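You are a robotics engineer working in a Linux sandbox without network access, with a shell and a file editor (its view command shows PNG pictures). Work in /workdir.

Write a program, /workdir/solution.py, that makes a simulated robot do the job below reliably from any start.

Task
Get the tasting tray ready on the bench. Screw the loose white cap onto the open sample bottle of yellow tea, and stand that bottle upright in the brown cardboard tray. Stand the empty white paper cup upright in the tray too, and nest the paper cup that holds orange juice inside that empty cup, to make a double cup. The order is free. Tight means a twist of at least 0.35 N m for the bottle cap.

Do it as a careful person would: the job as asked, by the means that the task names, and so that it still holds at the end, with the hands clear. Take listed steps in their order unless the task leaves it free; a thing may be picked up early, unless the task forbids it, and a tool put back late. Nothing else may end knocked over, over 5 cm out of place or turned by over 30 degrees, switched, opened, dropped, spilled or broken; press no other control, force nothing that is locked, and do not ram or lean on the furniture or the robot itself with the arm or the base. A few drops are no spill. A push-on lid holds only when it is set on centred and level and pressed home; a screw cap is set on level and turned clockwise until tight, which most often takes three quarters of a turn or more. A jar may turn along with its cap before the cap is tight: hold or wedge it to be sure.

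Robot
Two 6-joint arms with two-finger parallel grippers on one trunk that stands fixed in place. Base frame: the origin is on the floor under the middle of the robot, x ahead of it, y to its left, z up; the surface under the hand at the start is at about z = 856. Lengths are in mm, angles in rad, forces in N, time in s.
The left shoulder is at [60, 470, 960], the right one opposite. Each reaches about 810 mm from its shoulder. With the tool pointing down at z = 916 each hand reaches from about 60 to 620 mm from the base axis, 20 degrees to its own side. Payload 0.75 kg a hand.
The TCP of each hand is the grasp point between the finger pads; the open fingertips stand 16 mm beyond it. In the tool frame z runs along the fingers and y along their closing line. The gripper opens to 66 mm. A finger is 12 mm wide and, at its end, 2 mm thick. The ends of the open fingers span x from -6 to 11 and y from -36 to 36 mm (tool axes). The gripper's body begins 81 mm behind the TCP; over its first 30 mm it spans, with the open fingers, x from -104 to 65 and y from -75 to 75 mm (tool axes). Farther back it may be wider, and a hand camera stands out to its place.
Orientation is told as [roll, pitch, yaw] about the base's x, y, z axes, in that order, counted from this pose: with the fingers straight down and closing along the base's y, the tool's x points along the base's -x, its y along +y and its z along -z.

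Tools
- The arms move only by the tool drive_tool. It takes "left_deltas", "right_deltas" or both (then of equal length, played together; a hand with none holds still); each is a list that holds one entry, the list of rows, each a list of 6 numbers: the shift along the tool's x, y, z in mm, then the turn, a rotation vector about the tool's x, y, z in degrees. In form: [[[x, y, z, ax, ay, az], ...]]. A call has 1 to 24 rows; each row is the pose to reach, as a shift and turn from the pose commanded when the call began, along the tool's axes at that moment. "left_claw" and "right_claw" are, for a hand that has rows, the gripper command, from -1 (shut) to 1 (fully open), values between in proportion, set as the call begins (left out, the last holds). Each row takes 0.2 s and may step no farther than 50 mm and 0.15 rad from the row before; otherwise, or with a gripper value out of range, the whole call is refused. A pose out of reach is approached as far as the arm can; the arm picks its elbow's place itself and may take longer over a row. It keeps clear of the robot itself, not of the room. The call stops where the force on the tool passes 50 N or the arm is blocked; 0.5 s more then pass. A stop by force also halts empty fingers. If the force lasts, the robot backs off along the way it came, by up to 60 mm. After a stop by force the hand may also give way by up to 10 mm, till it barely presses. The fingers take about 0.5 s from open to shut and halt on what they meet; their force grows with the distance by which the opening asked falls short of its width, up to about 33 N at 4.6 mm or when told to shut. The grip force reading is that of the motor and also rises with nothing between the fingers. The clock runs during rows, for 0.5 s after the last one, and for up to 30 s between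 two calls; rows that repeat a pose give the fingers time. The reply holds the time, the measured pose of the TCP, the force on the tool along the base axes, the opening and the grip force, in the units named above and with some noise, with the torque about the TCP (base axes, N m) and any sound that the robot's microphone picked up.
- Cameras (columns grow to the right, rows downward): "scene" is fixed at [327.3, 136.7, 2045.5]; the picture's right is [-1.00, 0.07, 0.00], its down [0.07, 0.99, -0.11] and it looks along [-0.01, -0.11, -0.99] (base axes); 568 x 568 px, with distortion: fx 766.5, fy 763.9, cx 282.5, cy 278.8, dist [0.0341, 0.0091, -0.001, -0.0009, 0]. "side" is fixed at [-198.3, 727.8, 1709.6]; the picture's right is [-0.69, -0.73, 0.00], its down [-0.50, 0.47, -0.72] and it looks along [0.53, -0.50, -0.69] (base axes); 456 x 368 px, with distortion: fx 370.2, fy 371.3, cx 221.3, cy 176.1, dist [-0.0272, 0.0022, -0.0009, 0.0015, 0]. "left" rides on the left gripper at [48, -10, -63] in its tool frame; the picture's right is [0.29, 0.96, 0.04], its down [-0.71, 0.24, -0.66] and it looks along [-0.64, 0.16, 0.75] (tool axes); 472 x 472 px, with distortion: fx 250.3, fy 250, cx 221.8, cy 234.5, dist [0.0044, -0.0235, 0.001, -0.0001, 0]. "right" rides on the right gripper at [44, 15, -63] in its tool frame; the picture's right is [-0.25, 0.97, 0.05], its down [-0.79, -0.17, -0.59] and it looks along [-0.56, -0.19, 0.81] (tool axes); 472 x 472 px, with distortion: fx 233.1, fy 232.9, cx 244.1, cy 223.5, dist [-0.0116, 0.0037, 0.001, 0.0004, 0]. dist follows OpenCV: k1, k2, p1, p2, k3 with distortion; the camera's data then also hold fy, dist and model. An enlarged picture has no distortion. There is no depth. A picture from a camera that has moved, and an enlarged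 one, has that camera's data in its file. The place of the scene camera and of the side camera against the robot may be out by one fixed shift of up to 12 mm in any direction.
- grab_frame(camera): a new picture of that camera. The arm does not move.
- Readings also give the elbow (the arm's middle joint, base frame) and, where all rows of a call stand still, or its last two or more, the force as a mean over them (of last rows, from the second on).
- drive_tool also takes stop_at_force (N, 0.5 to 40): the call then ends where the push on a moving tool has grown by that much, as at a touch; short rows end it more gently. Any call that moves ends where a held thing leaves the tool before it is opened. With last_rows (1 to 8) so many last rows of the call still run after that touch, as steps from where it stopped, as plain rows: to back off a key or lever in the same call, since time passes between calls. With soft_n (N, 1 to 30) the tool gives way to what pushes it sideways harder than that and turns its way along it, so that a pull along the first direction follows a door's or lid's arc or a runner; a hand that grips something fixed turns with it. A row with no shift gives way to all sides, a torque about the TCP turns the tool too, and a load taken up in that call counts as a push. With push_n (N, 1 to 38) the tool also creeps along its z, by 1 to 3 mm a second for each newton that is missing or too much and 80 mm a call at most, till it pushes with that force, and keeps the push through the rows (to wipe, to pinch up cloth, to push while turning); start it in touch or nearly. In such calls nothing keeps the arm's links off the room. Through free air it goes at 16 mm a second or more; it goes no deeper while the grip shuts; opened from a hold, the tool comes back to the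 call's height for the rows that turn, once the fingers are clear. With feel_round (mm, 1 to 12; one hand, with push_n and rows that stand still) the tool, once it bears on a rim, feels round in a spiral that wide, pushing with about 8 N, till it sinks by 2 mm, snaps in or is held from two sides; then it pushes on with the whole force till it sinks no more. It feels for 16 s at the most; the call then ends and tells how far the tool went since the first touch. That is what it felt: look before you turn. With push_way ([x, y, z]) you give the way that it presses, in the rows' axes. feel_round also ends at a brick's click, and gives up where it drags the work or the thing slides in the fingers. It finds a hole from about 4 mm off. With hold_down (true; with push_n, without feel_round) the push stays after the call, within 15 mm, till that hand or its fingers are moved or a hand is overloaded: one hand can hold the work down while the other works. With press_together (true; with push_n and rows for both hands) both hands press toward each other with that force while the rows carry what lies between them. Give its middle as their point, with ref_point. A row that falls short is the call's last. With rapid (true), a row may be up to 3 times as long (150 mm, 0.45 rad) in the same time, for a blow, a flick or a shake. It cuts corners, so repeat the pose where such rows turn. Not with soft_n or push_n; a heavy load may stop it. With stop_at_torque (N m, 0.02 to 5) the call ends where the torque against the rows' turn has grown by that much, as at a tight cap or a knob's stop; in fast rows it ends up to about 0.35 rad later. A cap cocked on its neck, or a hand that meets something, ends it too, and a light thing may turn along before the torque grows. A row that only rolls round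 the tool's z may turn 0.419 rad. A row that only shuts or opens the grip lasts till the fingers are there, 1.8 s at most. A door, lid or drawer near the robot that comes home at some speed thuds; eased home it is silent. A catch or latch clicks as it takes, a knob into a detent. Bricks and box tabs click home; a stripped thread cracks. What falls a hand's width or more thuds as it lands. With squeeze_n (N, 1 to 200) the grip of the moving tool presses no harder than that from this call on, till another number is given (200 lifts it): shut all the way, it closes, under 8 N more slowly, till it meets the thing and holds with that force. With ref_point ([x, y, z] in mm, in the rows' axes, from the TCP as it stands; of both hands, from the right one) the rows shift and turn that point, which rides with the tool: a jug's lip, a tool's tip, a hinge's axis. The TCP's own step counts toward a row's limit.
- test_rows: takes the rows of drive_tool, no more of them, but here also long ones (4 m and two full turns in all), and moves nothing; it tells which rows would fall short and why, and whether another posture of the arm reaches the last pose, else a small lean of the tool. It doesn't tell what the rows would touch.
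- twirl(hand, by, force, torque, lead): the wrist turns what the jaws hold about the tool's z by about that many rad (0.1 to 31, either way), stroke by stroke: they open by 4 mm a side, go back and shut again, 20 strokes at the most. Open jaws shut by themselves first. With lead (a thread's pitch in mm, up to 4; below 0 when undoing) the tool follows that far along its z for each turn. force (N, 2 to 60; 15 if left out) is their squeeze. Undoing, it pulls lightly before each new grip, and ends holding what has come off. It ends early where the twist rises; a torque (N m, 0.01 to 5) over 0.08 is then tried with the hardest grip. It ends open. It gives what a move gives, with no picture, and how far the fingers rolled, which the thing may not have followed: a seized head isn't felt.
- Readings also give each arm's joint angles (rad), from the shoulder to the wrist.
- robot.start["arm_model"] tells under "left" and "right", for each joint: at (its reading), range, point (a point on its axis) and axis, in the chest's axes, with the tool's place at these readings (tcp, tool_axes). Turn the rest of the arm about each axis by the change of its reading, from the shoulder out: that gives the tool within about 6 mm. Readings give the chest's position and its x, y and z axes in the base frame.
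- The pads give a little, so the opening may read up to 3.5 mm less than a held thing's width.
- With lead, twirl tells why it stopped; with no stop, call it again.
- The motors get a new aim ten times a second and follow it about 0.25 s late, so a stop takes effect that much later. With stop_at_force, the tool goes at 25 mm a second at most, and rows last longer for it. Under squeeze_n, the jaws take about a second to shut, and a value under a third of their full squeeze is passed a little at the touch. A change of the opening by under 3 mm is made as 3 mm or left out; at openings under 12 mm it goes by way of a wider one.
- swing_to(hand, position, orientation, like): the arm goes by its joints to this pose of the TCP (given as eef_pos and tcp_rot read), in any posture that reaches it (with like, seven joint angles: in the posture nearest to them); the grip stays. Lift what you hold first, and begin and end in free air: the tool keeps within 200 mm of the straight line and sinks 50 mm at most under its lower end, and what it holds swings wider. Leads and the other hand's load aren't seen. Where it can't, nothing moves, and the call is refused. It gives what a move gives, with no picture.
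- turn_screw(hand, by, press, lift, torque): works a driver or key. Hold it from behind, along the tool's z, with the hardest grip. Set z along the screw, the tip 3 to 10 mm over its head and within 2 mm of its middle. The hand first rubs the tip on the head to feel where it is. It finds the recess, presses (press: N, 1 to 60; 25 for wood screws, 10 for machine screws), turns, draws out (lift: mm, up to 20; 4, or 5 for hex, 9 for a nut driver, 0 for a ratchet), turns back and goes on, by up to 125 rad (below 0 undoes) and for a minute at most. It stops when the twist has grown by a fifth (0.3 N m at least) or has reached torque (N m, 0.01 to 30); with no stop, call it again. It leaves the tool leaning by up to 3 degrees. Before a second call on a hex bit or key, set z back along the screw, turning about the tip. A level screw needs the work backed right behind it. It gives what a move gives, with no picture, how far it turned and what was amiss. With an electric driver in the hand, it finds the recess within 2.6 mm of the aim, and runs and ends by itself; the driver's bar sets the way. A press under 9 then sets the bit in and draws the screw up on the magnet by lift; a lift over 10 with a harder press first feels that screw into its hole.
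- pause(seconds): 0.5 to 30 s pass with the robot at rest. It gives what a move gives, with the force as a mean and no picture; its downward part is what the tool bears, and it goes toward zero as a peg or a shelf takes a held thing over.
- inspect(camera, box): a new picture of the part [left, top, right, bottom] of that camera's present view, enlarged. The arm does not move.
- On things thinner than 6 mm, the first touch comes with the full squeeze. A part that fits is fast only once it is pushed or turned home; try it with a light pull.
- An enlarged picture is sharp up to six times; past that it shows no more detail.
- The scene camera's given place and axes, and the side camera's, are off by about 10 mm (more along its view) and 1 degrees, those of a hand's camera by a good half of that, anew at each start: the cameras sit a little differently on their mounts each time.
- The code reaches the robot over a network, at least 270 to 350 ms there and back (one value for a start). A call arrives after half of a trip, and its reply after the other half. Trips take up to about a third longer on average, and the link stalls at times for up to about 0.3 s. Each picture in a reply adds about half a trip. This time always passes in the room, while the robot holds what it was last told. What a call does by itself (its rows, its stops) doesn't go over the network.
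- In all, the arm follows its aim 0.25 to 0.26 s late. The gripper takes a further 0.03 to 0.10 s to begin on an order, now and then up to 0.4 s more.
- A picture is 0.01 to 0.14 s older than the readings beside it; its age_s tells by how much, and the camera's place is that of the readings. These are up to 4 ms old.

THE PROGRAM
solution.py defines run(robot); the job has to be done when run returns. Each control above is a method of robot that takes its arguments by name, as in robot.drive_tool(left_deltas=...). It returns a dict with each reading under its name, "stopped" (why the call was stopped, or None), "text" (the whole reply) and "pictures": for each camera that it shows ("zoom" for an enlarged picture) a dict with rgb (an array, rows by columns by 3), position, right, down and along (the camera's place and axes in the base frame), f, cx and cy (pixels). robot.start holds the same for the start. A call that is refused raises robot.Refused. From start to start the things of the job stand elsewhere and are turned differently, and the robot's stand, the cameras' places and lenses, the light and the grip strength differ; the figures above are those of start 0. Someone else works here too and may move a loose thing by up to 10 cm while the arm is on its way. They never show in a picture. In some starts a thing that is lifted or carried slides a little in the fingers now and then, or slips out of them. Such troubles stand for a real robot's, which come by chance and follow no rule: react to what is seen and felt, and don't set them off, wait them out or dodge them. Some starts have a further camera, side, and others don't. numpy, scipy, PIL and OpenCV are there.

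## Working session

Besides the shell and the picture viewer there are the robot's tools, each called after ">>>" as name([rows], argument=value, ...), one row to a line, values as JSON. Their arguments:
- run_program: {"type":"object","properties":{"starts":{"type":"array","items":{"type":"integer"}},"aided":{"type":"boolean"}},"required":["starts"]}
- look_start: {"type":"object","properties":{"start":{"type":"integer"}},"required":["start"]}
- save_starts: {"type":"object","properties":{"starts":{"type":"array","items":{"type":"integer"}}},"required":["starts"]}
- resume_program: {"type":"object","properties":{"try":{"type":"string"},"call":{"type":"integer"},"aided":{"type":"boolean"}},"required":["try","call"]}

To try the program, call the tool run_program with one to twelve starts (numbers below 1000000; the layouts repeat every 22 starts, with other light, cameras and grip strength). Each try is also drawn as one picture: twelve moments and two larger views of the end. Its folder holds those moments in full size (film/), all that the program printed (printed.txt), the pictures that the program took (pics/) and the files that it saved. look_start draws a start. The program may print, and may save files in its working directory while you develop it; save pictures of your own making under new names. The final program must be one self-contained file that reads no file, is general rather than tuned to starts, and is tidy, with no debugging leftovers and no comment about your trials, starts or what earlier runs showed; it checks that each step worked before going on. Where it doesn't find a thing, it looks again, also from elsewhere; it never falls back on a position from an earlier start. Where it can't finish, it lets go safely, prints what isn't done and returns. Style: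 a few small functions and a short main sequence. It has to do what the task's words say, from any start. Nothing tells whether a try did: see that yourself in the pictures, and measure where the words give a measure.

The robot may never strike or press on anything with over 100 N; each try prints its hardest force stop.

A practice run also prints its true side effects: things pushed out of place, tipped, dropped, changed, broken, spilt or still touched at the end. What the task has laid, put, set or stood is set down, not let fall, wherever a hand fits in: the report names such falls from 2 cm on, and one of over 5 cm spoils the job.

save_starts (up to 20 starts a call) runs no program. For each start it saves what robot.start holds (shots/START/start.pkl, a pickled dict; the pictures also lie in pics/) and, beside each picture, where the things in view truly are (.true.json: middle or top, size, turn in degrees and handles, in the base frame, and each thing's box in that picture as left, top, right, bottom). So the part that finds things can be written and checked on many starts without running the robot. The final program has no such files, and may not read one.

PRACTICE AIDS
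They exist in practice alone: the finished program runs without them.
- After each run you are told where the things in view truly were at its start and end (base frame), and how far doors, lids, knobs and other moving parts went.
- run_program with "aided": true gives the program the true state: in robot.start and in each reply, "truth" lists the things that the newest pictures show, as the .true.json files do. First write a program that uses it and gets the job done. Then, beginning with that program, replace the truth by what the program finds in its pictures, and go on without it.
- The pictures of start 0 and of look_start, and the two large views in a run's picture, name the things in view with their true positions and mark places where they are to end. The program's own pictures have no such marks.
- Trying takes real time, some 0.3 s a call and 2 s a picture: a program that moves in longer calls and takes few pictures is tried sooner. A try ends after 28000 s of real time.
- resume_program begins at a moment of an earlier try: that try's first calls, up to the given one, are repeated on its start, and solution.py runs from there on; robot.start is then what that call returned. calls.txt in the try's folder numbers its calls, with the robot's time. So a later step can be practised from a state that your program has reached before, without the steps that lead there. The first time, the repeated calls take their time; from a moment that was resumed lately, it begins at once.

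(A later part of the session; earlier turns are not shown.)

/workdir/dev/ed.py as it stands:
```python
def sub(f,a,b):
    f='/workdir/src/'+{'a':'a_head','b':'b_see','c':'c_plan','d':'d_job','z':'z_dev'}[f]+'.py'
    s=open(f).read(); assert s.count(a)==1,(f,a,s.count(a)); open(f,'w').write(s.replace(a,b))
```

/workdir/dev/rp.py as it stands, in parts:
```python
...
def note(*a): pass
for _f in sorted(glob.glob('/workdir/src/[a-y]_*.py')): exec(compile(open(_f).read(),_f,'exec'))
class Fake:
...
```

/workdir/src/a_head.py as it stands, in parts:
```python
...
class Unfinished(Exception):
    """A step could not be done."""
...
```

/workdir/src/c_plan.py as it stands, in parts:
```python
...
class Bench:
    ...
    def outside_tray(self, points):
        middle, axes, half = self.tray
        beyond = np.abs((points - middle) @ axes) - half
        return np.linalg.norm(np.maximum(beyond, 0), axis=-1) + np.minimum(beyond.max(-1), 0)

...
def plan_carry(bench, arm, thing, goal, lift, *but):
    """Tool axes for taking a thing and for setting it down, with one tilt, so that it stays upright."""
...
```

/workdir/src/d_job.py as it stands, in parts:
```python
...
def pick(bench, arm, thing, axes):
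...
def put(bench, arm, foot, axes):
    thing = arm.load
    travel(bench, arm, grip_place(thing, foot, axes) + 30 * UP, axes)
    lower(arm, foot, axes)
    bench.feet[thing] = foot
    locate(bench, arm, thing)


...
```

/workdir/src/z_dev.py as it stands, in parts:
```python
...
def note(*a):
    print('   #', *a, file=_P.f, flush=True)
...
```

```bash
cd /workdir && cat src/b_see.py src/c_plan.py src/z_dev.py; cat dev/b.sh dev/x.sh dev/ed.py dev/sum.py
```

```text
@dataclass(frozen=True)
class Thing:
    """A round thing. It is seen by a level circle `mark` above its foot."""
    name: str
    height: float
    radius: float
    mark: float
    edges: tuple  # (radius, weight); where `power` is 1, a weight above 0 means brighter outside
    power: int
    sure: float  # the least vote for its circle
    hold: float  # the height at which it is gripped
    ahead: float  # how far beyond the TCP the fingers grip it
    widths: tuple  # the least and the greatest opening of a hand that holds it
    squeeze: float


TRAY_FLOOR, TRAY_RIM, NESTED = 4.5, 56.0, 25.0
CAP = Thing("cap", 16.3, 20, 16.3, ((19.05, -1.0),), 1, 0.65, 10, 9, (35, 43), 32)
BOTTLE = Thing("bottle", 146, 29, 133.3, ((19.9, -0.6), (16.8, 0.6)), 1, 0.46, 83, 0, (48, 61), 32)
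CAPPED = replace(BOTTLE, name="capped bottle", height=150, mark=150, edges=((19.05, 1.0),), power=2)
EMPTY = Thing("empty cup", 66.5, 29.5, 66.5, ((29.0, 1.0),), 2, 0.36, 61, 0, (34, 61), 5.5)
JUICE = replace(EMPTY, name="juice cup", hold=64)  # the fingertips must end well over the outer cup's rim
DOUBLE = replace(EMPTY, name="double cup", height=EMPTY.height + NESTED, mark=EMPTY.mark + NESTED)
WORK_MIDDLE, WORK_REACH = np.array([420.0, 0.0, 0.0]), (230, 470)


def level_grid(middle, reach, step):
    x, y = (np.arange(-r, r + step / 2, step) for r in np.broadcast_to(reach, 2))
    return np.stack(np.meshgrid(x, y, 0, indexing="ij"), -1)[:, :, 0] + middle


def flatten(view, grid):
    """The view's colours at the grid's points, the bench's grey being 1, and where they can be seen."""
    bright = view.rgb[::4, ::4].reshape(-1, 3)
    grey = np.median(bright[bright.min(1) > 0.6 * np.percentile(bright.min(1), 80)], axis=0)
    colours = cv2.remap(view.rgb.astype(np.float32), view.pixels(grid), None, cv2.INTER_CUBIC) / np.float32(grey)
    clear = cv2.erode(((view.rgb / grey).max(2) > 0.42).astype(np.uint8), np.ones((5, 5)), borderValue=0)
    return colours, cv2.remap(clear, view.pixels(grid), None, cv2.INTER_NEAREST).astype(np.float32)


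def edge_field(view, grid):
    """The ways in which the whiteness rises, as complex numbers of a length up to 1, and where they can be seen."""
    colours, seen = flatten(view, grid)
    dx, dy = np.gradient(cv2.GaussianBlur(colours.min(2), (0, 0), 0.8))
    slope = (dx + 1j * dy) * seen
    grain = 2.5 * np.median(np.abs(slope[seen > 0])) if seen.any() else 1
    return slope / np.hypot(np.abs(slope), grain + 1e-4), seen


def circle_votes(views, thing, grid):
    """For each point of a level grid, how well the views show the thing's circle round it, from 0 to 1."""
    step = grid[1, 0, 0] - grid[0, 0, 0]
    out = level_grid(0, step * np.ceil((thing.edges[0][0] + 4) / step), step) @ [1, 1j, 0]
    bands = [np.exp(-0.5 * ((np.abs(out) - radius) / max(0.6 * step, 0.5)) ** 2) for radius, _ in thing.edges]
    pattern = sum(w * band / band.sum() for band, (_, w) in zip(bands, thing.edges)) * np.exp(1j * thing.power * np.angle(out))
    fields, sight = 0, 0
    for view in views:
        field, seen = edge_field(view, grid)
        ray = view.place - grid
        weight = np.float32(np.clip(ray[..., 2] / np.linalg.norm(ray, axis=2) ** 2 * 300, 0, 1) ** 2)
        fields, sight = fields + weight * field ** thing.power, sight + weight * seen

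    def gather(image, kernel):
        return cv2.filter2D(np.float32(image), -1, np.float32(kernel), borderType=cv2.BORDER_CONSTANT)

    votes = gather(fields.real, pattern.real) + gather(fields.imag, pattern.imag)
    return votes / np.maximum(gather(sight, bands[0] / bands[0].sum()), 0.6 + 0.012 * len(views))


def best_circle(views, thing, middle, reach, step, rises=(0,)):
    """The middle of the best circle near `middle`, at one of the given rises above it, and its vote."""
    found = []
    for rise in rises:
        grid = level_grid(middle + rise * UP, np.add(reach, thing.edges[0][0] + 3), step)
        votes = circle_votes(views, thing, grid)
        votes[(np.abs(grid - middle)[..., :2] > reach).any(2)] = -1
        found.append((grid[np.unravel_index(votes.argmax(), votes.shape)], votes.max()))
    return max(found, key=lambda item: item[1])


def holds_juice(views, rim):
    """Whether the views into a cup show orange."""
    orange, sight = 0, 1e-6
    for view in views:
        colours, seen = flatten(view, level_grid(rim - 12 * UP, 14, 2))
        weight = seen * unit(view.place - rim)[2] ** 4
        orange += (weight * (colours[..., 2] < 0.5 * colours[..., 0])).sum()
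        sight += weight.sum()
    return orange / sight > 0.15


def find(bench, views, thing, middle, reach, sure):
    """The foot of the thing, if it stands within `reach` of `middle`."""
    grid = bench.ground(level_grid(middle, np.add(reach, thing.radius + 3), 1.25)) + thing.mark * UP
    votes = circle_votes(views, thing, grid) * (np.abs(grid - middle)[..., :2] <= reach).all(2)
    for other in set(bench.feet) & {BOTTLE, CAPPED} - {thing}:  # the bottle's body is as round as a cup's rim
        votes[np.linalg.norm((grid - bench.feet[other]) * LEVEL, axis=2) < 30] = 0
    for _ in range(3):
        peak = grid[np.unravel_index(votes.argmax(), votes.shape)]
        votes[np.linalg.norm(grid - peak, axis=2) < 30] = 0
        mark, vote = best_circle(views, thing, peak, 3, 0.5)
        note("find", thing.name, mark, "vote %.2f" % vote, "views", len(views))
        if vote > sure and (thing is BOTTLE or holds_juice(views, mark) == (thing in (JUICE, DOUBLE))):
            return mark - thing.mark * UP
        if votes.max() < sure / 2:
            break
    return None


def label_strip(arm):
    """The side of the held bottle that faces the hand's camera, unrolled."""
    view, place = arm.look(), arm.pose()[0]
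    side = turn(np.arange(-50, 51, 2)[:, None] * UP) @ unit((view.place - place) * LEVEL) * BOTTLE.radius
    pixels = view.pixels(place + side + np.arange(-48, 12)[:, None, None] * UP)
    return cv2.blur(cv2.remap(view.rgb, pixels, None, cv2.INTER_LINEAR), (9, 3))


def check_load(arm):
    """Make sure that the load is still in the hand, and that a bottle has not slid since the last check."""
    arm.check_grip(arm.load)
    if arm.load in (BOTTLE, CAPPED):
        before, arm.label = arm.label, label_strip(arm)
        if before is not None:
            alike = cv2.matchTemplate(arm.label, before[5:-5, 10:-10], cv2.TM_CCOEFF_NORMED).max()
            note("alike %.2f" % alike)
            require(alike > 0.85, f"the {arm.load.name} slid in the fingers")


def brownness(views, grid):
    """For each point on the bench, how brown most views show it, both there and at rim height above it."""
    browns = [np.zeros(grid.shape[:2])] * 2
    for view in views:
        colours, seen = map(np.array, zip(*(flatten(view, grid + rise * UP) for rise in (2, TRAY_RIM - 2))))
        red, green, blue = np.moveaxis(colours, -1, 0)
        brown = np.minimum(red - blue, 2.5 * (red - green)) / np.maximum(red, 0.1)
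        browns.append(np.where(seen.all(0), brown.min(0), np.nan))
    return np.nanmedian(browns, axis=0)


def find_tray(views, level):
    """The tray's middle, its two level axes and its half sizes along them."""
    grid = level_grid(WORK_MIDDLE + level * UP, (320, 420), 2)
    brown = brownness(views, grid)
    mask = cv2.morphologyEx(np.uint8(brown > 0.5 * np.percentile(brown, 98)), cv2.MORPH_OPEN, np.ones((5, 5)))
    _, pieces, figures, middles = cv2.connectedComponentsWithStats(mask)  # what stands in the tray cuts it up
    areas = np.r_[0, figures[1:, cv2.CC_STAT_AREA]]
    belongs = (areas > 450) & (np.linalg.norm(middles - middles[areas.argmax()], axis=1) < 100)
    require(belongs.any(), "the tray was not found")
    middle, size, yaw = cv2.minAreaRect(np.float32(grid[belongs[pieces], :2]))
    require(110 < min(size) and max(size) < 290, "the tray was not found")
    return np.r_[middle, level], turn(yaw * UP)[:, :2], np.divide(size, 2)


def find_front(views, level):
    """The bench's front edge, as the slope and offset of x over y."""
    grid = level_grid(np.array([290, 50, level]), (170, 300), 2)
    fields, seen = map(np.array, zip(*(edge_field(view, grid) for view in views)))
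    strength = (fields ** 2).real.sum(0) / (seen.sum(0) + 2)
    x, y = grid[:, 0, 0], grid[0, :, 1]

    def vote(line):
        rows = np.searchsorted(x, np.polyval(line, y)).clip(0, len(x) - 1)
        return np.percentile(strength[rows, np.arange(len(y))], 35)

    return max(product(np.arange(-0.25, 0.25, 0.006), x), key=vote)


# The open hand in slices across the tool's z: z, least x, greatest x, half width along y.
HAND_SLICES = [(16, -6, 6, 39), (-10, -11, 11, 46), (-35, -17, 17, 53), (-60, -21, 21, 58), (-60, 20, 58, 28),
               (-75, 20, 70, 28), (-81, -18, 18, 77), (-100, -104, 0, 28), (-140, -104, 30, 30), (-200, -30, 30, 35)]
HAND = np.array([(x, y, z) for z, low, high, half in HAND_SLICES
                 for x in np.linspace(low, high, 4) for y in np.linspace(-half, half, 7)])
SWIVELS = np.arange(-90, 91, 15)
STEADY_HEIGHT, STEADY_TILT, STEADY_RUN = 90.0, 83.0, 65.0  # how the right hand comes to the bottle's body


class Feet(dict):
    def __missing__(self, thing):
        raise Unfinished(f"the {thing.name} was not found")


class Bench:
    """Where everything was last seen, and the room that this leaves."""

    def __init__(self):
        self.level, self.front, self.tray, self.feet, self.tight = ROUGH_BENCH, None, None, Feet(), False

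    def outside_tray(self, points):
        middle, axes, half = self.tray
        beyond = np.abs((points - middle) @ axes) - half
        return np.linalg.norm(np.maximum(beyond, 0), axis=-1) + np.minimum(beyond.max(-1), 0)

    def ground(self, points):
        """The points of the bench or the tray's floor under these points."""
        return points * LEVEL + (self.level + TRAY_FLOOR * (self.outside_tray(points) < 0))[..., None] * UP

    def in_tray(self, thing):
        return thing in self.feet and self.outside_tray(self.feet[thing]) < 0

    def gap(self, points, *but):
        """How far the points keep from the tray's walls and from the things, `but` for some."""
        gaps = [np.maximum(np.abs(self.outside_tray(points)) - 3, points[..., 2] - self.level - TRAY_RIM - 5)]
        for thing, foot in self.feet.items():
            if thing not in but:
                off = points - foot
                gaps.append(np.maximum(np.hypot(off[..., 0], off[..., 1]) - thing.radius, off[..., 2] - thing.height))
        return np.min(gaps)

    def trouble(self, arm, place, axes, *but, bend=1):
        return arm.strain(place, axes, bend) + excess(14, self.gap(place + HAND @ axes.T, *but), 4)

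    def free_spots(self, thing):
        """Places on the bench, in front of the left arm, where the thing has room to stand."""
        spots = level_grid(np.array([360, 150, self.level]), (140, 230), 10).reshape(-1, 3)
        room = np.minimum(spots[:, 0] - np.polyval(self.front, spots[:, 1]) - 8, self.outside_tray(spots))
        spots = [spot for spot in spots[room > thing.radius + 18] if self.gap(spot, thing, CAP) > thing.radius + 15]
        require(spots, f"there is no room for the {thing.name}")
        return spots


def grip_place(thing, foot, axes):
    return foot + thing.hold * UP - thing.ahead * axes[:, 2]


def plan_way(bench, arm, place, axes):
    """The poses at the corners of the lowest way across with room for hand and load. The open bottle may go round."""
    (here, now), load = arm.pose(), arm.load
    parts = np.linspace(0, 1, 17)[:, None]
    frames = now @ turn(parts * Rotation.from_matrix(now.T @ axes).as_rotvec(degrees=True))
    body = HAND @ frames.transpose(0, 2, 1)
    if load:
        rim = turn(np.arange(0, 360, 30)[:, None] * UP) @ [load.radius, 0, -load.hold - load.ahead]
        body = np.concatenate([body, np.tile(rim, (len(parts), 1, 1))], 1)
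    bows = sorted(np.arange(-4, 5) / 10, key=abs) if load is BOTTLE else [0]
    for level, bow in product(min(here[2], place[2]) + np.arange(0, 220, 5), bows):
        start, end = (np.r_[point[:2], max(point[2], level)] for point in (here, place))
        way = start + parts * (end - start) + bow * np.minimum(2 - np.abs(4 * parts - 2), 1) * np.cross(end - start, UP)
        if bench.gap(way[:, None] + body - 10 * UP, load) > 14:
            break
    note("way", level - min(here[2], place[2]), bow)
    return [(way[i], frames[i]) for i in ((0, 4, 12, 16) if bow else (0, 16))]


def best_swivel(bench, arm, thing, foot, tilt, lift, *but):
    """The least trouble of gripping a thing at `foot` and lifting it, and the tool axes for that."""
    def trouble(swivel):
        axes = arm.facing(foot, tilt, swivel)
        place = grip_place(thing, foot, axes)
        return bench.trouble(arm, place, axes, thing, *but) + arm.strain(place + lift * UP, axes) + abs(swivel) / 90

    swivel = min(SWIVELS, key=trouble)
    return trouble(swivel), arm.facing(foot, tilt, swivel)


def plan_carry(bench, arm, thing, goal, lift, *but):
    """Tool axes for taking a thing and for setting it down, with one tilt, so that it stays upright."""
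    plans = []
    for tilt in range(0, 51, 5):
        (first, take), (second, leave) = (best_swivel(bench, arm, thing, foot, tilt, lift, *skip)
                                          for foot, skip in ((bench.feet[thing], ()), (goal, but)))
        plans.append((first + second + abs(tilt - 15) / 30, take, leave, tilt))
    note("plan", thing.name, [(round(p[0], 1), p[3]) for p in sorted(plans, key=lambda p: p[0])[:1]])
    return min(plans, key=lambda plan: plan[0])[1:3]


def plan_tray(bench, left, right):
    """Places in the tray for the cups and for the bottle: apart, and each as near its arm as may be."""
    spots = level_grid(bench.tray[0] + TRAY_FLOOR * UP, 90, 4).reshape(-1, 3)
    cups, bottles = (np.array([bench.feet[thing] for thing in things if bench.in_tray(thing)] or
                              spots[bench.outside_tray(spots) < -margin])
                     for things, margin in (((EMPTY, DOUBLE), 48), ((CAPPED,), 45)))
    far = [np.linalg.norm((places - arm.shoulder) * LEVEL, axis=1) for places, arm in ((cups, right), (bottles, left))]
    crowded = excess(105, np.linalg.norm(cups[:, None] - bottles, axis=2), 0.5)
    cost = excess(far[0], 520, 30)[:, None] + excess(far[1], 520, 30) + crowded
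    i, j = np.unravel_index(cost.argmin(), cost.shape)
    return cups[i], bottles[j]


def plan_steady(bench, right, foot):
    """The least trouble of sliding the right hand round a bottle at `foot`, and the tool axes for that."""
    def trouble(axes):
        return max(bench.trouble(right, foot + STEADY_HEIGHT * UP - back * axes[:, 2], axes, BOTTLE, CAPPED, CAP, bend=-1)
                   for back in (0, STEADY_RUN / 2, STEADY_RUN))

    choices = [(trouble(axes) + abs(swivel) / 40, axes)
               for swivel in (0, -15, -30) for axes in [right.facing(foot, STEADY_TILT, swivel)]]
    return min(choices, key=lambda choice: choice[0])


def plan_meeting(bench, left, right, bottle):
    """A place for the bottle where the right hand can hold it and the left one can turn its cap."""
    def trouble(spot):
        above = left.strain(spot + 200 * UP, FINGERS_DOWN)
        cap_in_way = CAP in bench.feet and np.linalg.norm(spot - bench.feet[CAP]) < 110
        way = np.linalg.norm(spot - bench.feet[bottle])
        return plan_steady(bench, right, spot)[0] + above + 0.7 * cap_in_way + way / 300 + 0.5 * (way > 0)

    spot = min(bench.free_spots(bottle) + [bench.feet[bottle]], key=trouble)
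    note("meeting", spot, "%.1f" % trouble(spot))
    return spot


def plan_aside(bench, left, meeting):
    """A place for the cap, out of the bottle's way and easy to reach from straight above."""
    def trouble(spot):
        near = min(np.linalg.norm(spot - meeting), np.linalg.norm(spot - bench.feet[BOTTLE]) + 30)
        way = np.linalg.norm(spot - bench.feet[CAP])
        return (left.strain(spot + 200 * UP, FINGERS_DOWN) + excess(135, near, 10) +
                excess(70, bench.outside_tray(spot), 10) + way / 300)

    return min(bench.free_spots(CAP), key=trouble)


import pickle as _pk, time as _tm
np.set_printoptions(suppress=True, precision=1, linewidth=200)
class _Proxy:
    def __init__(s, r):
        s._r = r; s.seen = set(); s.start = r.start; s.Refused = r.Refused; s.log = [('start', {}, r.start)]; s.f = open('trace.txt', 'w')
    def __getattr__(s, n):
        def f(**kw):
            rep = getattr(s._r, n)(**kw); s.log.append((n, kw, dict(rep)))
            h = kw.get('hand') or ('left' if 'left_deltas' in kw else 'right' if 'right_deltas' in kw else None)
            a = {k: ((len(v[0]), np.array(v[0][-1])) if k.endswith('deltas') else np.round(v, 2) if isinstance(v, (float, list)) else v) for k, v in kw.items()}
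            line = f"{len(s.log) - 1} {rep.get('time', '')} {n} " + ' '.join(f'{k}={v[0]}x{v[1]}' if k.endswith('deltas') else f'{k}={v}' for k, v in a.items()).replace('_deltas=', ' ')
            if h and h + '_force' in rep: line += f" -> {rep[h + '_eef_pos']} F{rep[h + '_force']} Tz{rep[h + '_wrist_torque'][2]} w{rep[h + '_grip_width']} g{rep[h + '_grip_force']}"
            if n not in ('grab_frame', 'inspect'):
                line += ''.join(' !! ' + l for l in rep['text'].split('\n') if not l.startswith(('time', 'left_', 'right_', 'chest', 'left joints', 'right joints')))
                if rep.get('stopped'): line += ' STOP ' + str(rep['stopped'])
            print(line, file=s.f, flush=True)
            for x in (rep.get('truth') or []) if n == 'grab_frame' else []:
                if x['name'] in ('tea sample bottle', 'paper tasting cup', 'cardboard delivery tray') or (x['name'] == 'bottle cap' and x['centre'][1] < 420 and x['centre'][0] < 560):
                    t = f"   T {x['name'].split()[-1]} {[int(c) for c in x['centre']]} yaw {x.get('yaw')} tilt {x.get('tilt')} foot {x['foot_top_z'][0]}"
                    if t not in s.seen: s.seen.add(t); print(t, file=s.f, flush=True)
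            return rep
        return f
def note(*a):
    print('   #', *a, file=_P.f, flush=True)
def _wrap(name):
    g = getattr(Arm, name)
    def f(self, place, *a, **k):
        r = g(self, place, *a, **k); note(name, 'err', self.pose()[0] - place, 'q', self['joint angles'][4:]); return r
    setattr(Arm, name, f)
_wrap('move'); _wrap('nudge')
def _say(name):
    g = globals()[name]
    def f(*a, **k):
        note('==', name, *[x.name for x in a if isinstance(x, Thing)])
        if isinstance(a[0], Bench): _B[len(_P.log) - 1] = dict(a[0].__dict__, feet={t.name: f for t, f in a[0].feet.items()})
        return g(*a, **k)
    globals()[name] = f
for _n in ('pick', 'lower', 'travel', 'steady', 'seat_cap', 'screw_down', 'leave_bottle', 'clear_hands', 'look_around'): _say(_n)
_run = run; _B = {}
def run(robot):
    global _P
    _P = _Proxy(robot)
    try: _run(_P)
    finally: _pk.dump(_P.log, open('log.pkl', 'wb')); _pk.dump(_B, open('bench.pkl', 'wb'))
cd /workdir; cat src/[a-z]_*.py > solution.py; python -c "exec(open('solution.py').read())"
# x.sh experiment.py : build a dev program
cd /workdir; cat src/[a-y]_*.py dev/h.py dev/$1 src/z_dev.py > solution.py; python -c "exec(open('solution.py').read())"
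def sub(f,a,b):
    f='/workdir/src/'+{'a':'a_head','b':'b_see','c':'c_plan','d':'d_job','z':'z_dev'}[f]+'.py'
    s=open(f).read(); assert s.count(a)==1,(f,a,s.count(a)); open(f,'w').write(s.replace(a,b))
import sys,glob,re
# sum.py run [starts] : short account of each try
for d in sorted(glob.glob(f'/workdir/runs/{int(sys.argv[1]):03d}_*'),key=lambda s:int(s.split('start')[1])):
    if sys.argv[2:] and d.split('start')[1] not in sys.argv[2:]: continue
    out=[]; n=0; last={}; tz=None
    for l in open(d+'/trace.txt'):
        l=re.sub(r' +',' ',l.rstrip()).replace('[ ','[').replace(' ]',']')
        if l[:1].isdigit():
            n=l.split()[0]
            f=re.search(r' F\[(.*?)\]',l)
            if f:
                F=sum(float(x)**2 for x in f[1].split(','))**.5
                if F>38: out.append(f'F{F:.0f}@{n}')
            if '0. 2.5]' in l: out.append('t'+re.search(r'Tz(\S+)',l)[1])
            for m in l.split(' STOP ')[0].split(' !! ')[1:]:
                if 'torque grew' in m: out.append('stop'+re.search(r'row (\d+)',m)[1])
                elif 'it sank and bears' in m: pass
                elif 'since the first touch' in m: out.append('felt'+m.split(':')[1])
                else: out.append(f'!!{n}:{m[:110]}')
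        elif l.startswith(' # =='):
            w=l[6:]
            if w not in('travel','clear_hands'): out.append(f'|{n} {w}')
        elif l.startswith(' # TROUBLE'): out.append(f'**{n} {l[11:]}**')
        elif l.startswith(' # find') and l.endswith('views 1'):
            v=float(re.search(r'vote (\S+)',l)[1])
            if v<.55: out.append(f'v{v}@{n}')
        elif l.startswith(' T'):
            m=re.match(r' T (\w+) \[(.*)\] yaw (\S+) tilt (\S+)',l)
            if m[1]=='tray':
                if 'tray' in last and last['tray']!=m[2]: out.append(f'TRAY[{m[2]}]{m[3]}@{n}')
                last['tray']=m[2]
            elif float(m[4])>5: out.append(f'{m[1]}^{m[4]}@{n}')
    print(d.split('/')[-1],' '.join(out))
```

```bash
cd /workdir/dev && python - <<'E'
from ed import sub
sub('a','''def require(condition, trouble):
    if not condition:
        raise Unfinished(trouble)
''','''class Slid(Unfinished):
    """The load has moved in the fingers."""


def require(condition, trouble, kind=Unfinished):
    if not condition:
        raise kind(trouble)
''')
sub('b','''slid in the fingers")''','''slid in the fingers", Slid)''')
sub('b','(48, 61), 32','(44, 61), 32')
sub('d','''    take, leave = plan_carry(bench, arm, thing, goal, 85 if bench.outside_tray(goal) < 0 else 45)
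    pick(bench, arm, thing, take)
    put(bench, arm, goal, leave)
''','''    """Take a thing to `goal`. One that slides in the fingers is put back and gripped anew."""
    for _ in range(5):
        take, leave = plan_carry(bench, arm, thing, goal, 85 if bench.outside_tray(goal) < 0 else 45)
        try:
            pick(bench, arm, thing, take)
            return put(bench, arm, goal, leave)
        except Slid:
            note("TROUBLE slid")
            put(bench, arm, bench.feet[thing], take)
    raise Unfinished(f"the {thing.name} kept sliding in the fingers")
''')
sub('d','for attempt in range(9):','for attempt in range(12):')
sub('d','failed.count(step) < 3','failed.count(step) < 4')
E
cd /workdir; sh dev/b.sh; python dev/sum.py 54 125; cat dev/tr.sh; cat dev/t51.py
```

```text
054_start125 |0 look_around |33 pick cap |48 lower |55 pick bottle **70 the bottle slid in the fingers** |74 lower |83 look_around |116 pick bottle **130 the bottle slid in the fingers** |134 lower v0.51@141 |144 look_around |177 pick bottle **190 the bottle slid in the fingers** |196 lower v0.5@202 |204 look_around **237 its cap is not tight** |243 look_around **276 its cap is not tight** |282 look_around **315 its cap is not tight** |321 look_around |354 pick empty cup |370 lower |379 pick juice cup |401 lower |418 look_around |472 lower |483 pick juice cup |505 lower |534 lower |545 pick juice cup |564 lower |595 lower |607 pick juice cup cup^6@620 cup^6@623 cup^6@625 |626 lower |656 lower |668 pick juice cup |686 lower |717 lower |728 pick juice cup |746 lower |774 lower |785 pick juice cup |806 lower
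# tr.sh run start from to
awk -v a=$3 -v b=${4:-9999} '/^[0-9]/{n=$1} n>=a&&n<=b' /workdir/runs/$(printf %03d $1)_start$2/trace.txt | sed 's/drive_tool //; s/  */ /g; s/\[ /[/g; s/ \]/]/g; s/grab_frame camera=/pic /; s/, / /g'
from rp import *
# height of the TCP over the held thing's foot, per look while carrying
for run in runs(*map(int,sys.argv[1:])):
    try: L,arms,V=replay(run)
    except Exception as e: print(run,'skip'); continue
    out=[]; ref=None
    for v in V:
        a=v.arm; a.readings.update(v.rd); w=float(a['grip_width']); g=float(a['grip_force'])
        if not v.truth: continue
        if w>62: ref=None if ref and ref[0]==a.side else ref; continue
        P=a.pose()[0]
        name='tea sample bottle' if (w>48 and g>10) else 'bottle cap' if g>10 else 'paper tasting cup'
        c=[x for x in v.truth if x['name']==name and np.linalg.norm(x['centre'][:2]-P[:2])<30]
        if not c: continue
        c=max(c,key=lambda x:x['centre'][2]); h=P[2]-c['centre'][2]
        if ref is None or ref[:2]!=(a.side,name): ref=(a.side,name,h,P[2])
        elif abs(h-ref[2])>3.5: out.append(f"{v.n}:{name[-3:]} slid {h-ref[2]:.0f} up {P[2]-ref[3]:.0f} t{c['tilt']} w{w}"); ref=(a.side,name,h,ref[3])
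    if out: print(run.split('/')[-1],' | '.join(out[:6]))
```

```bash
cd /workdir; sh dev/tr.sh 54 125 62 82 | cut -c1-190; cd dev; python t51.py 54 51 41
```

```text
62 110.9 left 3x[2.5 -2.3 13. 0.5 0.1 0.4] -> [458.4 246.2 945.3] F[3.1 -1.4 6.3] Tz0.0 w66.0 g0.0
 # move err [-0.8 0.4 -0.] q [-0. 1. -0.]
 # nudge err [-0.8 0.4 0.] q [-0. 1. -0.]
63 112.3 left 3x[0.9 -0.3 8. 0.1 0.1 0.1] -> [457.3 245.1 936.6] F[-2.8 -0.4 4.4] Tz0.01 w66.0 g0.1
 # move err [-1.8 -0.6 -0.8] q [-0. 1. -0.]
64 113.5 left 2x[-6.8 2.9 -4.4 -0.1 -1.2 -0.1] -> [460.7 244.4 939.0] F[-13.9 6.9 -2.3] Tz-0.03 w66.0 g0.1
65 114.7 left 2x[9.6 -0.4 5.2 0.1 1.8 0.] -> [459.8 246.1 937.3] F[2.1 -0.9 5.6] Tz0.04 w66.0 g0.2
 # nudge err [0.7 0.4 -0.1] q [-0. 1. -0.]
66 pic left
67 117.0 squeeze_n=32 left 4x[0. 0. 0. 0. 0. 0.] left_claw=-1.0 -> [459.7 246.2 937.3] F[3.8 -2.0 8.7] Tz-0.01 w53.2 g32.7
 # offset [0.3 -0.8 -0.1]
68 pic left
 T bottle [457 243 931] yaw 174.0 tilt 0 foot 858.0
69 119.6 left 4x[-15.3 2. -47.6 -0.1 -2.6 0.] -> [458.8 246.2 964.1] F[-3.1 0.3 -11.3] Tz0.0 w52.5 g32.5
 # move err [-1. -0.2 -3.2] q [-0. 1.1 -0.1]
70 pic left
 T bottle [454 244 932] yaw 179.0 tilt 0 foot 858.0
 # alike 0.13
 # TROUBLE the bottle slid in the fingers
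 # == clear_hands
71 121.0 right 1x[0. 0. 0. 0. 0. 0.] right_claw=1.0 -> [253.7 -372.8 1122.7] F[5.8 1.6 7.1] Tz0.01 w66.0 g0.1
 # == travel
 # way 0.0 0.0
72 122.2 left 2x[2.3 -1.3 1. -0.5 -0.6 -0.2] -> [460.5 246.3 963.8] F[18.1 -9.2 -2.3] Tz-0.04 w52.5 g32.6
 # move err [1.3 0.4 -3.5] q [-0. 1.1 -0.]
73 pic left
 T bottle [456 244 932] yaw 180.0 tilt 1 foot 858.0
74 123.9 left 2x[0.1 -1.4 -3.7 0.2 -0.4 0.3] -> [459.4 245.0 965.8] F[14.4 -7.0 -5.2] Tz0.02 w52.5 g32.0
 # move err [0.1 -0.9 -1.5] q [-0. 1.1 -0.]
 # == lower
75 125.1 left 2x[0.9 1.7 7.3 -0. -0.9 -0.3] -> [459.9 244.6 963.8] F[16.0 -10.2 2.3] Tz-0.06 w52.5 g32.0
 # move err [0.7 -1.2 5.8] q [-0. 1. -0.]
 # nudge err [0.7 -1.2 0.] q [-0. 1. -0.]
76 126.7 left 4x[8.7 -0.6 30.5 0.2 2.8 -0.3] -> [464.6 242.8 963.0] F[2.5 -2.9 21.0] Tz-0.04 w52.2 g31.7
 # move err [5.3 -2.9 19.1] q [-0. 1. -0.]
 # nudge err [5.3 -2.9 0.] q [-0. 1. -0.]
77 pic left
 T bottle [460 240 931] yaw -179.0 tilt 0 foot 858.0
78 128.3 left 1x[0. 0. 0. 0. 0. 0.] left_claw=1.0 -> [462.8 243.4 949.3] F[1.8 -1.8 4.9] Tz0.0 w66.0 g0.1
79 131.9 left 14x[-23.9 3.7 -110.5 0. 0.3 0.2] -> [460.5 246.8 1040.7] F[-0.9 -0.2 -9.7] Tz-0.01 w66.0 g0.0
 # move err [1. 0.4 -14.8] q [-0. 1.4 -0.]
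80 pic left
 # find bottle [467.6 234.5 989.3] vote 0.55 views 1
 # moved [3.1 -1.7 0.]
 # == travel
 # way 5.0 0
81 133.6 left 2x[-0.9 0.2 -4.9 0. 0. -0.] -> [460.9 246.7 1046.6] F[-0.5 1.0 -9.4] Tz0.0 w66.0 g0.1
 # move err [0.4 -0.1 0.9] q [-0. 1.4 -0.]
82 136.4 left 10x[215. 8.4 -79.8 -0.3 14.4 -3.8] -> [275.6 372.8 1092.5] F[10.9 -6.9 6.1] Tz-0.04 w66.0 g0.0
 # move err [1.4 3. 2.] q [-0. 1.7 -0.1]
054_start125 70:tle slid 26 up 27 t0 w52.5 | 133:tle slid 27 up 28 t0 w51.3 | 190:tle slid 24 up 26 t0 w51.1
054_start130 178:tle slid 22 up 26 t1 w51.6 | 280:cup slid -4 up 90 t1 w47.8
051_start113 57:cup slid -7 up 5 t4 w44.8
051_start121 105:tle slid 18 up 24 t1 w54.7 | 263:tle slid 27 up 28 t1 w54.7 | 271:tle slid -6 up 21 t0 w53.4
041_start102 51:cup slid -5 up 93 t1 w42.0
041_start105 170:cap slid -5 up 135 t23 w37.8 | 207:cap slid 7 up 135 t1 w38.5
041_start110 201:tle slid 4 up 23 t1 w49.6
041_start111 58:cup slid -4 up 6 t1 w47.6
```

```bash
cd /workdir; cat > dev/final.py <<'E'
# build the tidy solution.py (no wrapper, no notes)
import re,glob
s=''.join(open(f).read() for f in sorted(glob.glob('/workdir/src/[a-y]_*.py')))
out=[]
for l in s.split('\n'):
    if l.strip().startswith('note(') or l.rstrip().endswith('# dev'): continue
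    out.append(re.sub(r'; note\(.*$','',l))
s='\n'.join(out)
assert 'note(' not in s and 'np.save' not in s
open('/workdir/solution.py','w').write(s)
exec(s); print(len(out),'lines; longest',max(map(len,out)))
E
python dev/final.py; python -m pyflakes solution.py 2>&1 | head; sh dev/b.sh
```

```text
964 lines; longest 127
python3.13: No module named pyflakes
```

>>> run_program(starts=[125,134,135,136,137,138,139,140,141,142,143,146], aided=true)

```text
start 125: the simulator could not run this start; take another

start 134: the simulator could not run this start; take another

start 135: the simulator could not run this start; take another

start 136: the simulator could not run this start; take another

start 137: the simulator could not run this start; take another

start 138: the simulator could not run this start; take another

start 139: the simulator could not run this start; take another

start 140: the simulator could not run this start; take another

start 141: the simulator could not run this start; take another

start 142: the simulator could not run this start; take another

start 143: the simulator could not run this start; take another

start 146: the simulator could not run this start; take another
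```

```bash
cd /workdir; df -h . /tmp | cat; du -sh runs; ls -t runs | head -5; free -g | head -2; ps aux --sort=-%mem | head -5 | cut -c1-160; python -c "import ast;ast.parse(open('solution.py').read());print('ok')"; ls -la solution.py
```

```text
Filesystem      Size  Used Avail Use% Mounted on
/dev/vda        252G   18G   64G  22% /
/dev/vda        252G   18G   64G  22% /
16G	runs
056_start135
056_start138
056_start137
056_start141
056_start143
               total        used        free      shared  buff/cache   available
Mem:               3           0           3           0           0           3
USER       PID %CPU %MEM    VSZ   RSS TTY      STAT START   TIME COMMAND
root         1  0.4  0.3  67344 14884 ?        S<Ll 08:00   3:49 /process_api --firecracker-init --addr 0.0.0.0:2024 --max-ws-buffer-size 32768 --block-local-co
agent      450  0.0  0.1   6040  5048 ?        Ss   08:00   0:00 bash /dev/fd/3
agent    13064  0.0  0.1   7112  4224 ?        R    21:58   0:00 ps aux --sort=-%mem
ok
-rw-r--r-- 1 agent agent 48099 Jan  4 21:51 solution.py
```

```bash
cd /workdir; ls -la runs/056_start135 runs/056_start125; find runs/056_* -type f | head
```

```text
runs/056_start125:
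total 84
drwxr-xr-x   4 agent agent  4096 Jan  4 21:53 .
drwxr-xr-x 183 agent agent  4096 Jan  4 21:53 ..
drwxr-xr-x   2 agent agent  4096 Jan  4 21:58 .link
-rw-r--r--   1 agent agent   320 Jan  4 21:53 err.npy
drwxr-xr-x   2 agent agent  4096 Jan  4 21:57 pics
-rw-r--r--   1 agent agent     0 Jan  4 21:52 printed.txt
-rw-r--r--   1 agent agent 48099 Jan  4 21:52 solution.py
-rw-r--r--   1 agent agent 15604 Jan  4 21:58 trace.txt

runs/056_start135:
total 84
drwxr-xr-x   4 agent agent  4096 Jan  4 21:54 .
drwxr-xr-x 183 agent agent  4096 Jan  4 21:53 ..
drwxr-xr-x   2 agent agent  4096 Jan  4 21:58 .link
-rw-r--r--   1 agent agent   320 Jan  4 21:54 err.npy
drwxr-xr-x   2 agent agent  4096 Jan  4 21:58 pics
-rw-r--r--   1 agent agent     0 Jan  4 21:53 printed.txt
-rw-r--r--   1 agent agent 48099 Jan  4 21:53 solution.py
-rw-r--r--   1 agent agent 12906 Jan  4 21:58 trace.txt
runs/056_start125/.link/call56
runs/056_start125/.link/call100
runs/056_start125/.link/call29
runs/056_start125/.link/call58
runs/056_start125/.link/answer82
runs/056_start125/.link/call13
runs/056_start125/.link/call44
runs/056_start125/.link/answer79
runs/056_start125/.link/answer77
runs/056_start125/.link/answer67
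```

>>> run_program(starts=[147], aided=true)

```text
start 147: the program ran to its end; ended at 462 s after 293 calls; force stops 0; side effects: none; picture: runs/057_start147/film.png
truly, at the start (base frame, mm): tea sample bottle middle [457.0, 242.0, 931.0], turned 174.0 degrees; delivery tray top [468.0, -20.0, 862.0], turned 10.0 degrees; paper tasting cup middle [356.0, -231.0, 891.0], turned 95.0 degrees; paper tasting cup middle [459.0, -155.0, 891.0], turned -9.0 degrees; cardboard delivery tray middle [468.0, -20.0, 885.0], turned 10.0 degrees; bottle cap middle [573.0, 620.0, 1050.0], turned -96.0 degrees; bottle cap middle [586.0, 722.0, 1055.0], turned -71.0 degrees; orange juice bottle middle [573.0, 620.0, 957.0], turned -96.0 degrees; bottle cap middle [345.0, 177.0, 866.0], turned -130.0 degrees; peach tea bottle middle [586.0, 722.0, 959.0], turned -71.0 degrees; bottle cap middle [621.0, 524.0, 1055.0], turned -86.0 degrees; delivery card middle [613.0, -188.0, 858.0], turned -81.0 degrees; oolong tea bottle middle [621.0, 524.0, 959.0], turned -86.0 degrees; stationery drawer middle [383.0, 95.0, 732.0], slid to 0.0 (shut 0.0, open 330.0); spares drawer middle [411.0, -297.0, 732.0], slid to 0.0 (shut 0.0, open 330.0)
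truly, at the end (base frame, mm): tea sample bottle middle [510.0, 12.0, 935.0], turned -173.0 degrees; delivery tray top [468.0, -20.0, 862.0], turned 10.0 degrees; paper tasting cup middle [421.0, -53.0, 895.0], turned 104.0 degrees; paper tasting cup middle [421.0, -53.0, 919.0], turned 3.0 degrees; bottle cap middle [621.0, 524.0, 1055.0], turned -86.0 degrees; bottle cap middle [573.0, 620.0, 1050.0], turned -96.0 degrees; tag drawer middle [354.0, 488.0, 732.0], slid to 0.0 (shut 0.0, open 330.0); spares drawer middle [411.0, -297.0, 732.0], slid to 0.0 (shut 0.0, open 330.0); oolong tea bottle middle [621.0, 524.0, 959.0], turned -86.0 degrees
truly, parts that move: stationery drawer slides from 0 (shut) to 330 (open) mm: 0 at the start, 0 to 0 on the way, 0 at the end; spares drawer slides from 0 (shut) to 330 (open) mm: 0 at the start, 0 to 0 on the way, 0 at the end; tag drawer slides from 0 (shut) to 330 (open) mm: 0 at the start, 0 to 0 on the way, 0 at the end; kitchen scale tare button slides from 0 (shut) to 2 (open) mm: -0 at the start, -0 to -0 on the way, -0 at the end; power button slides from 0 (shut) to 3 (open) mm: -0 at the start, -0 to -0 on the way, -0 at the end
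```

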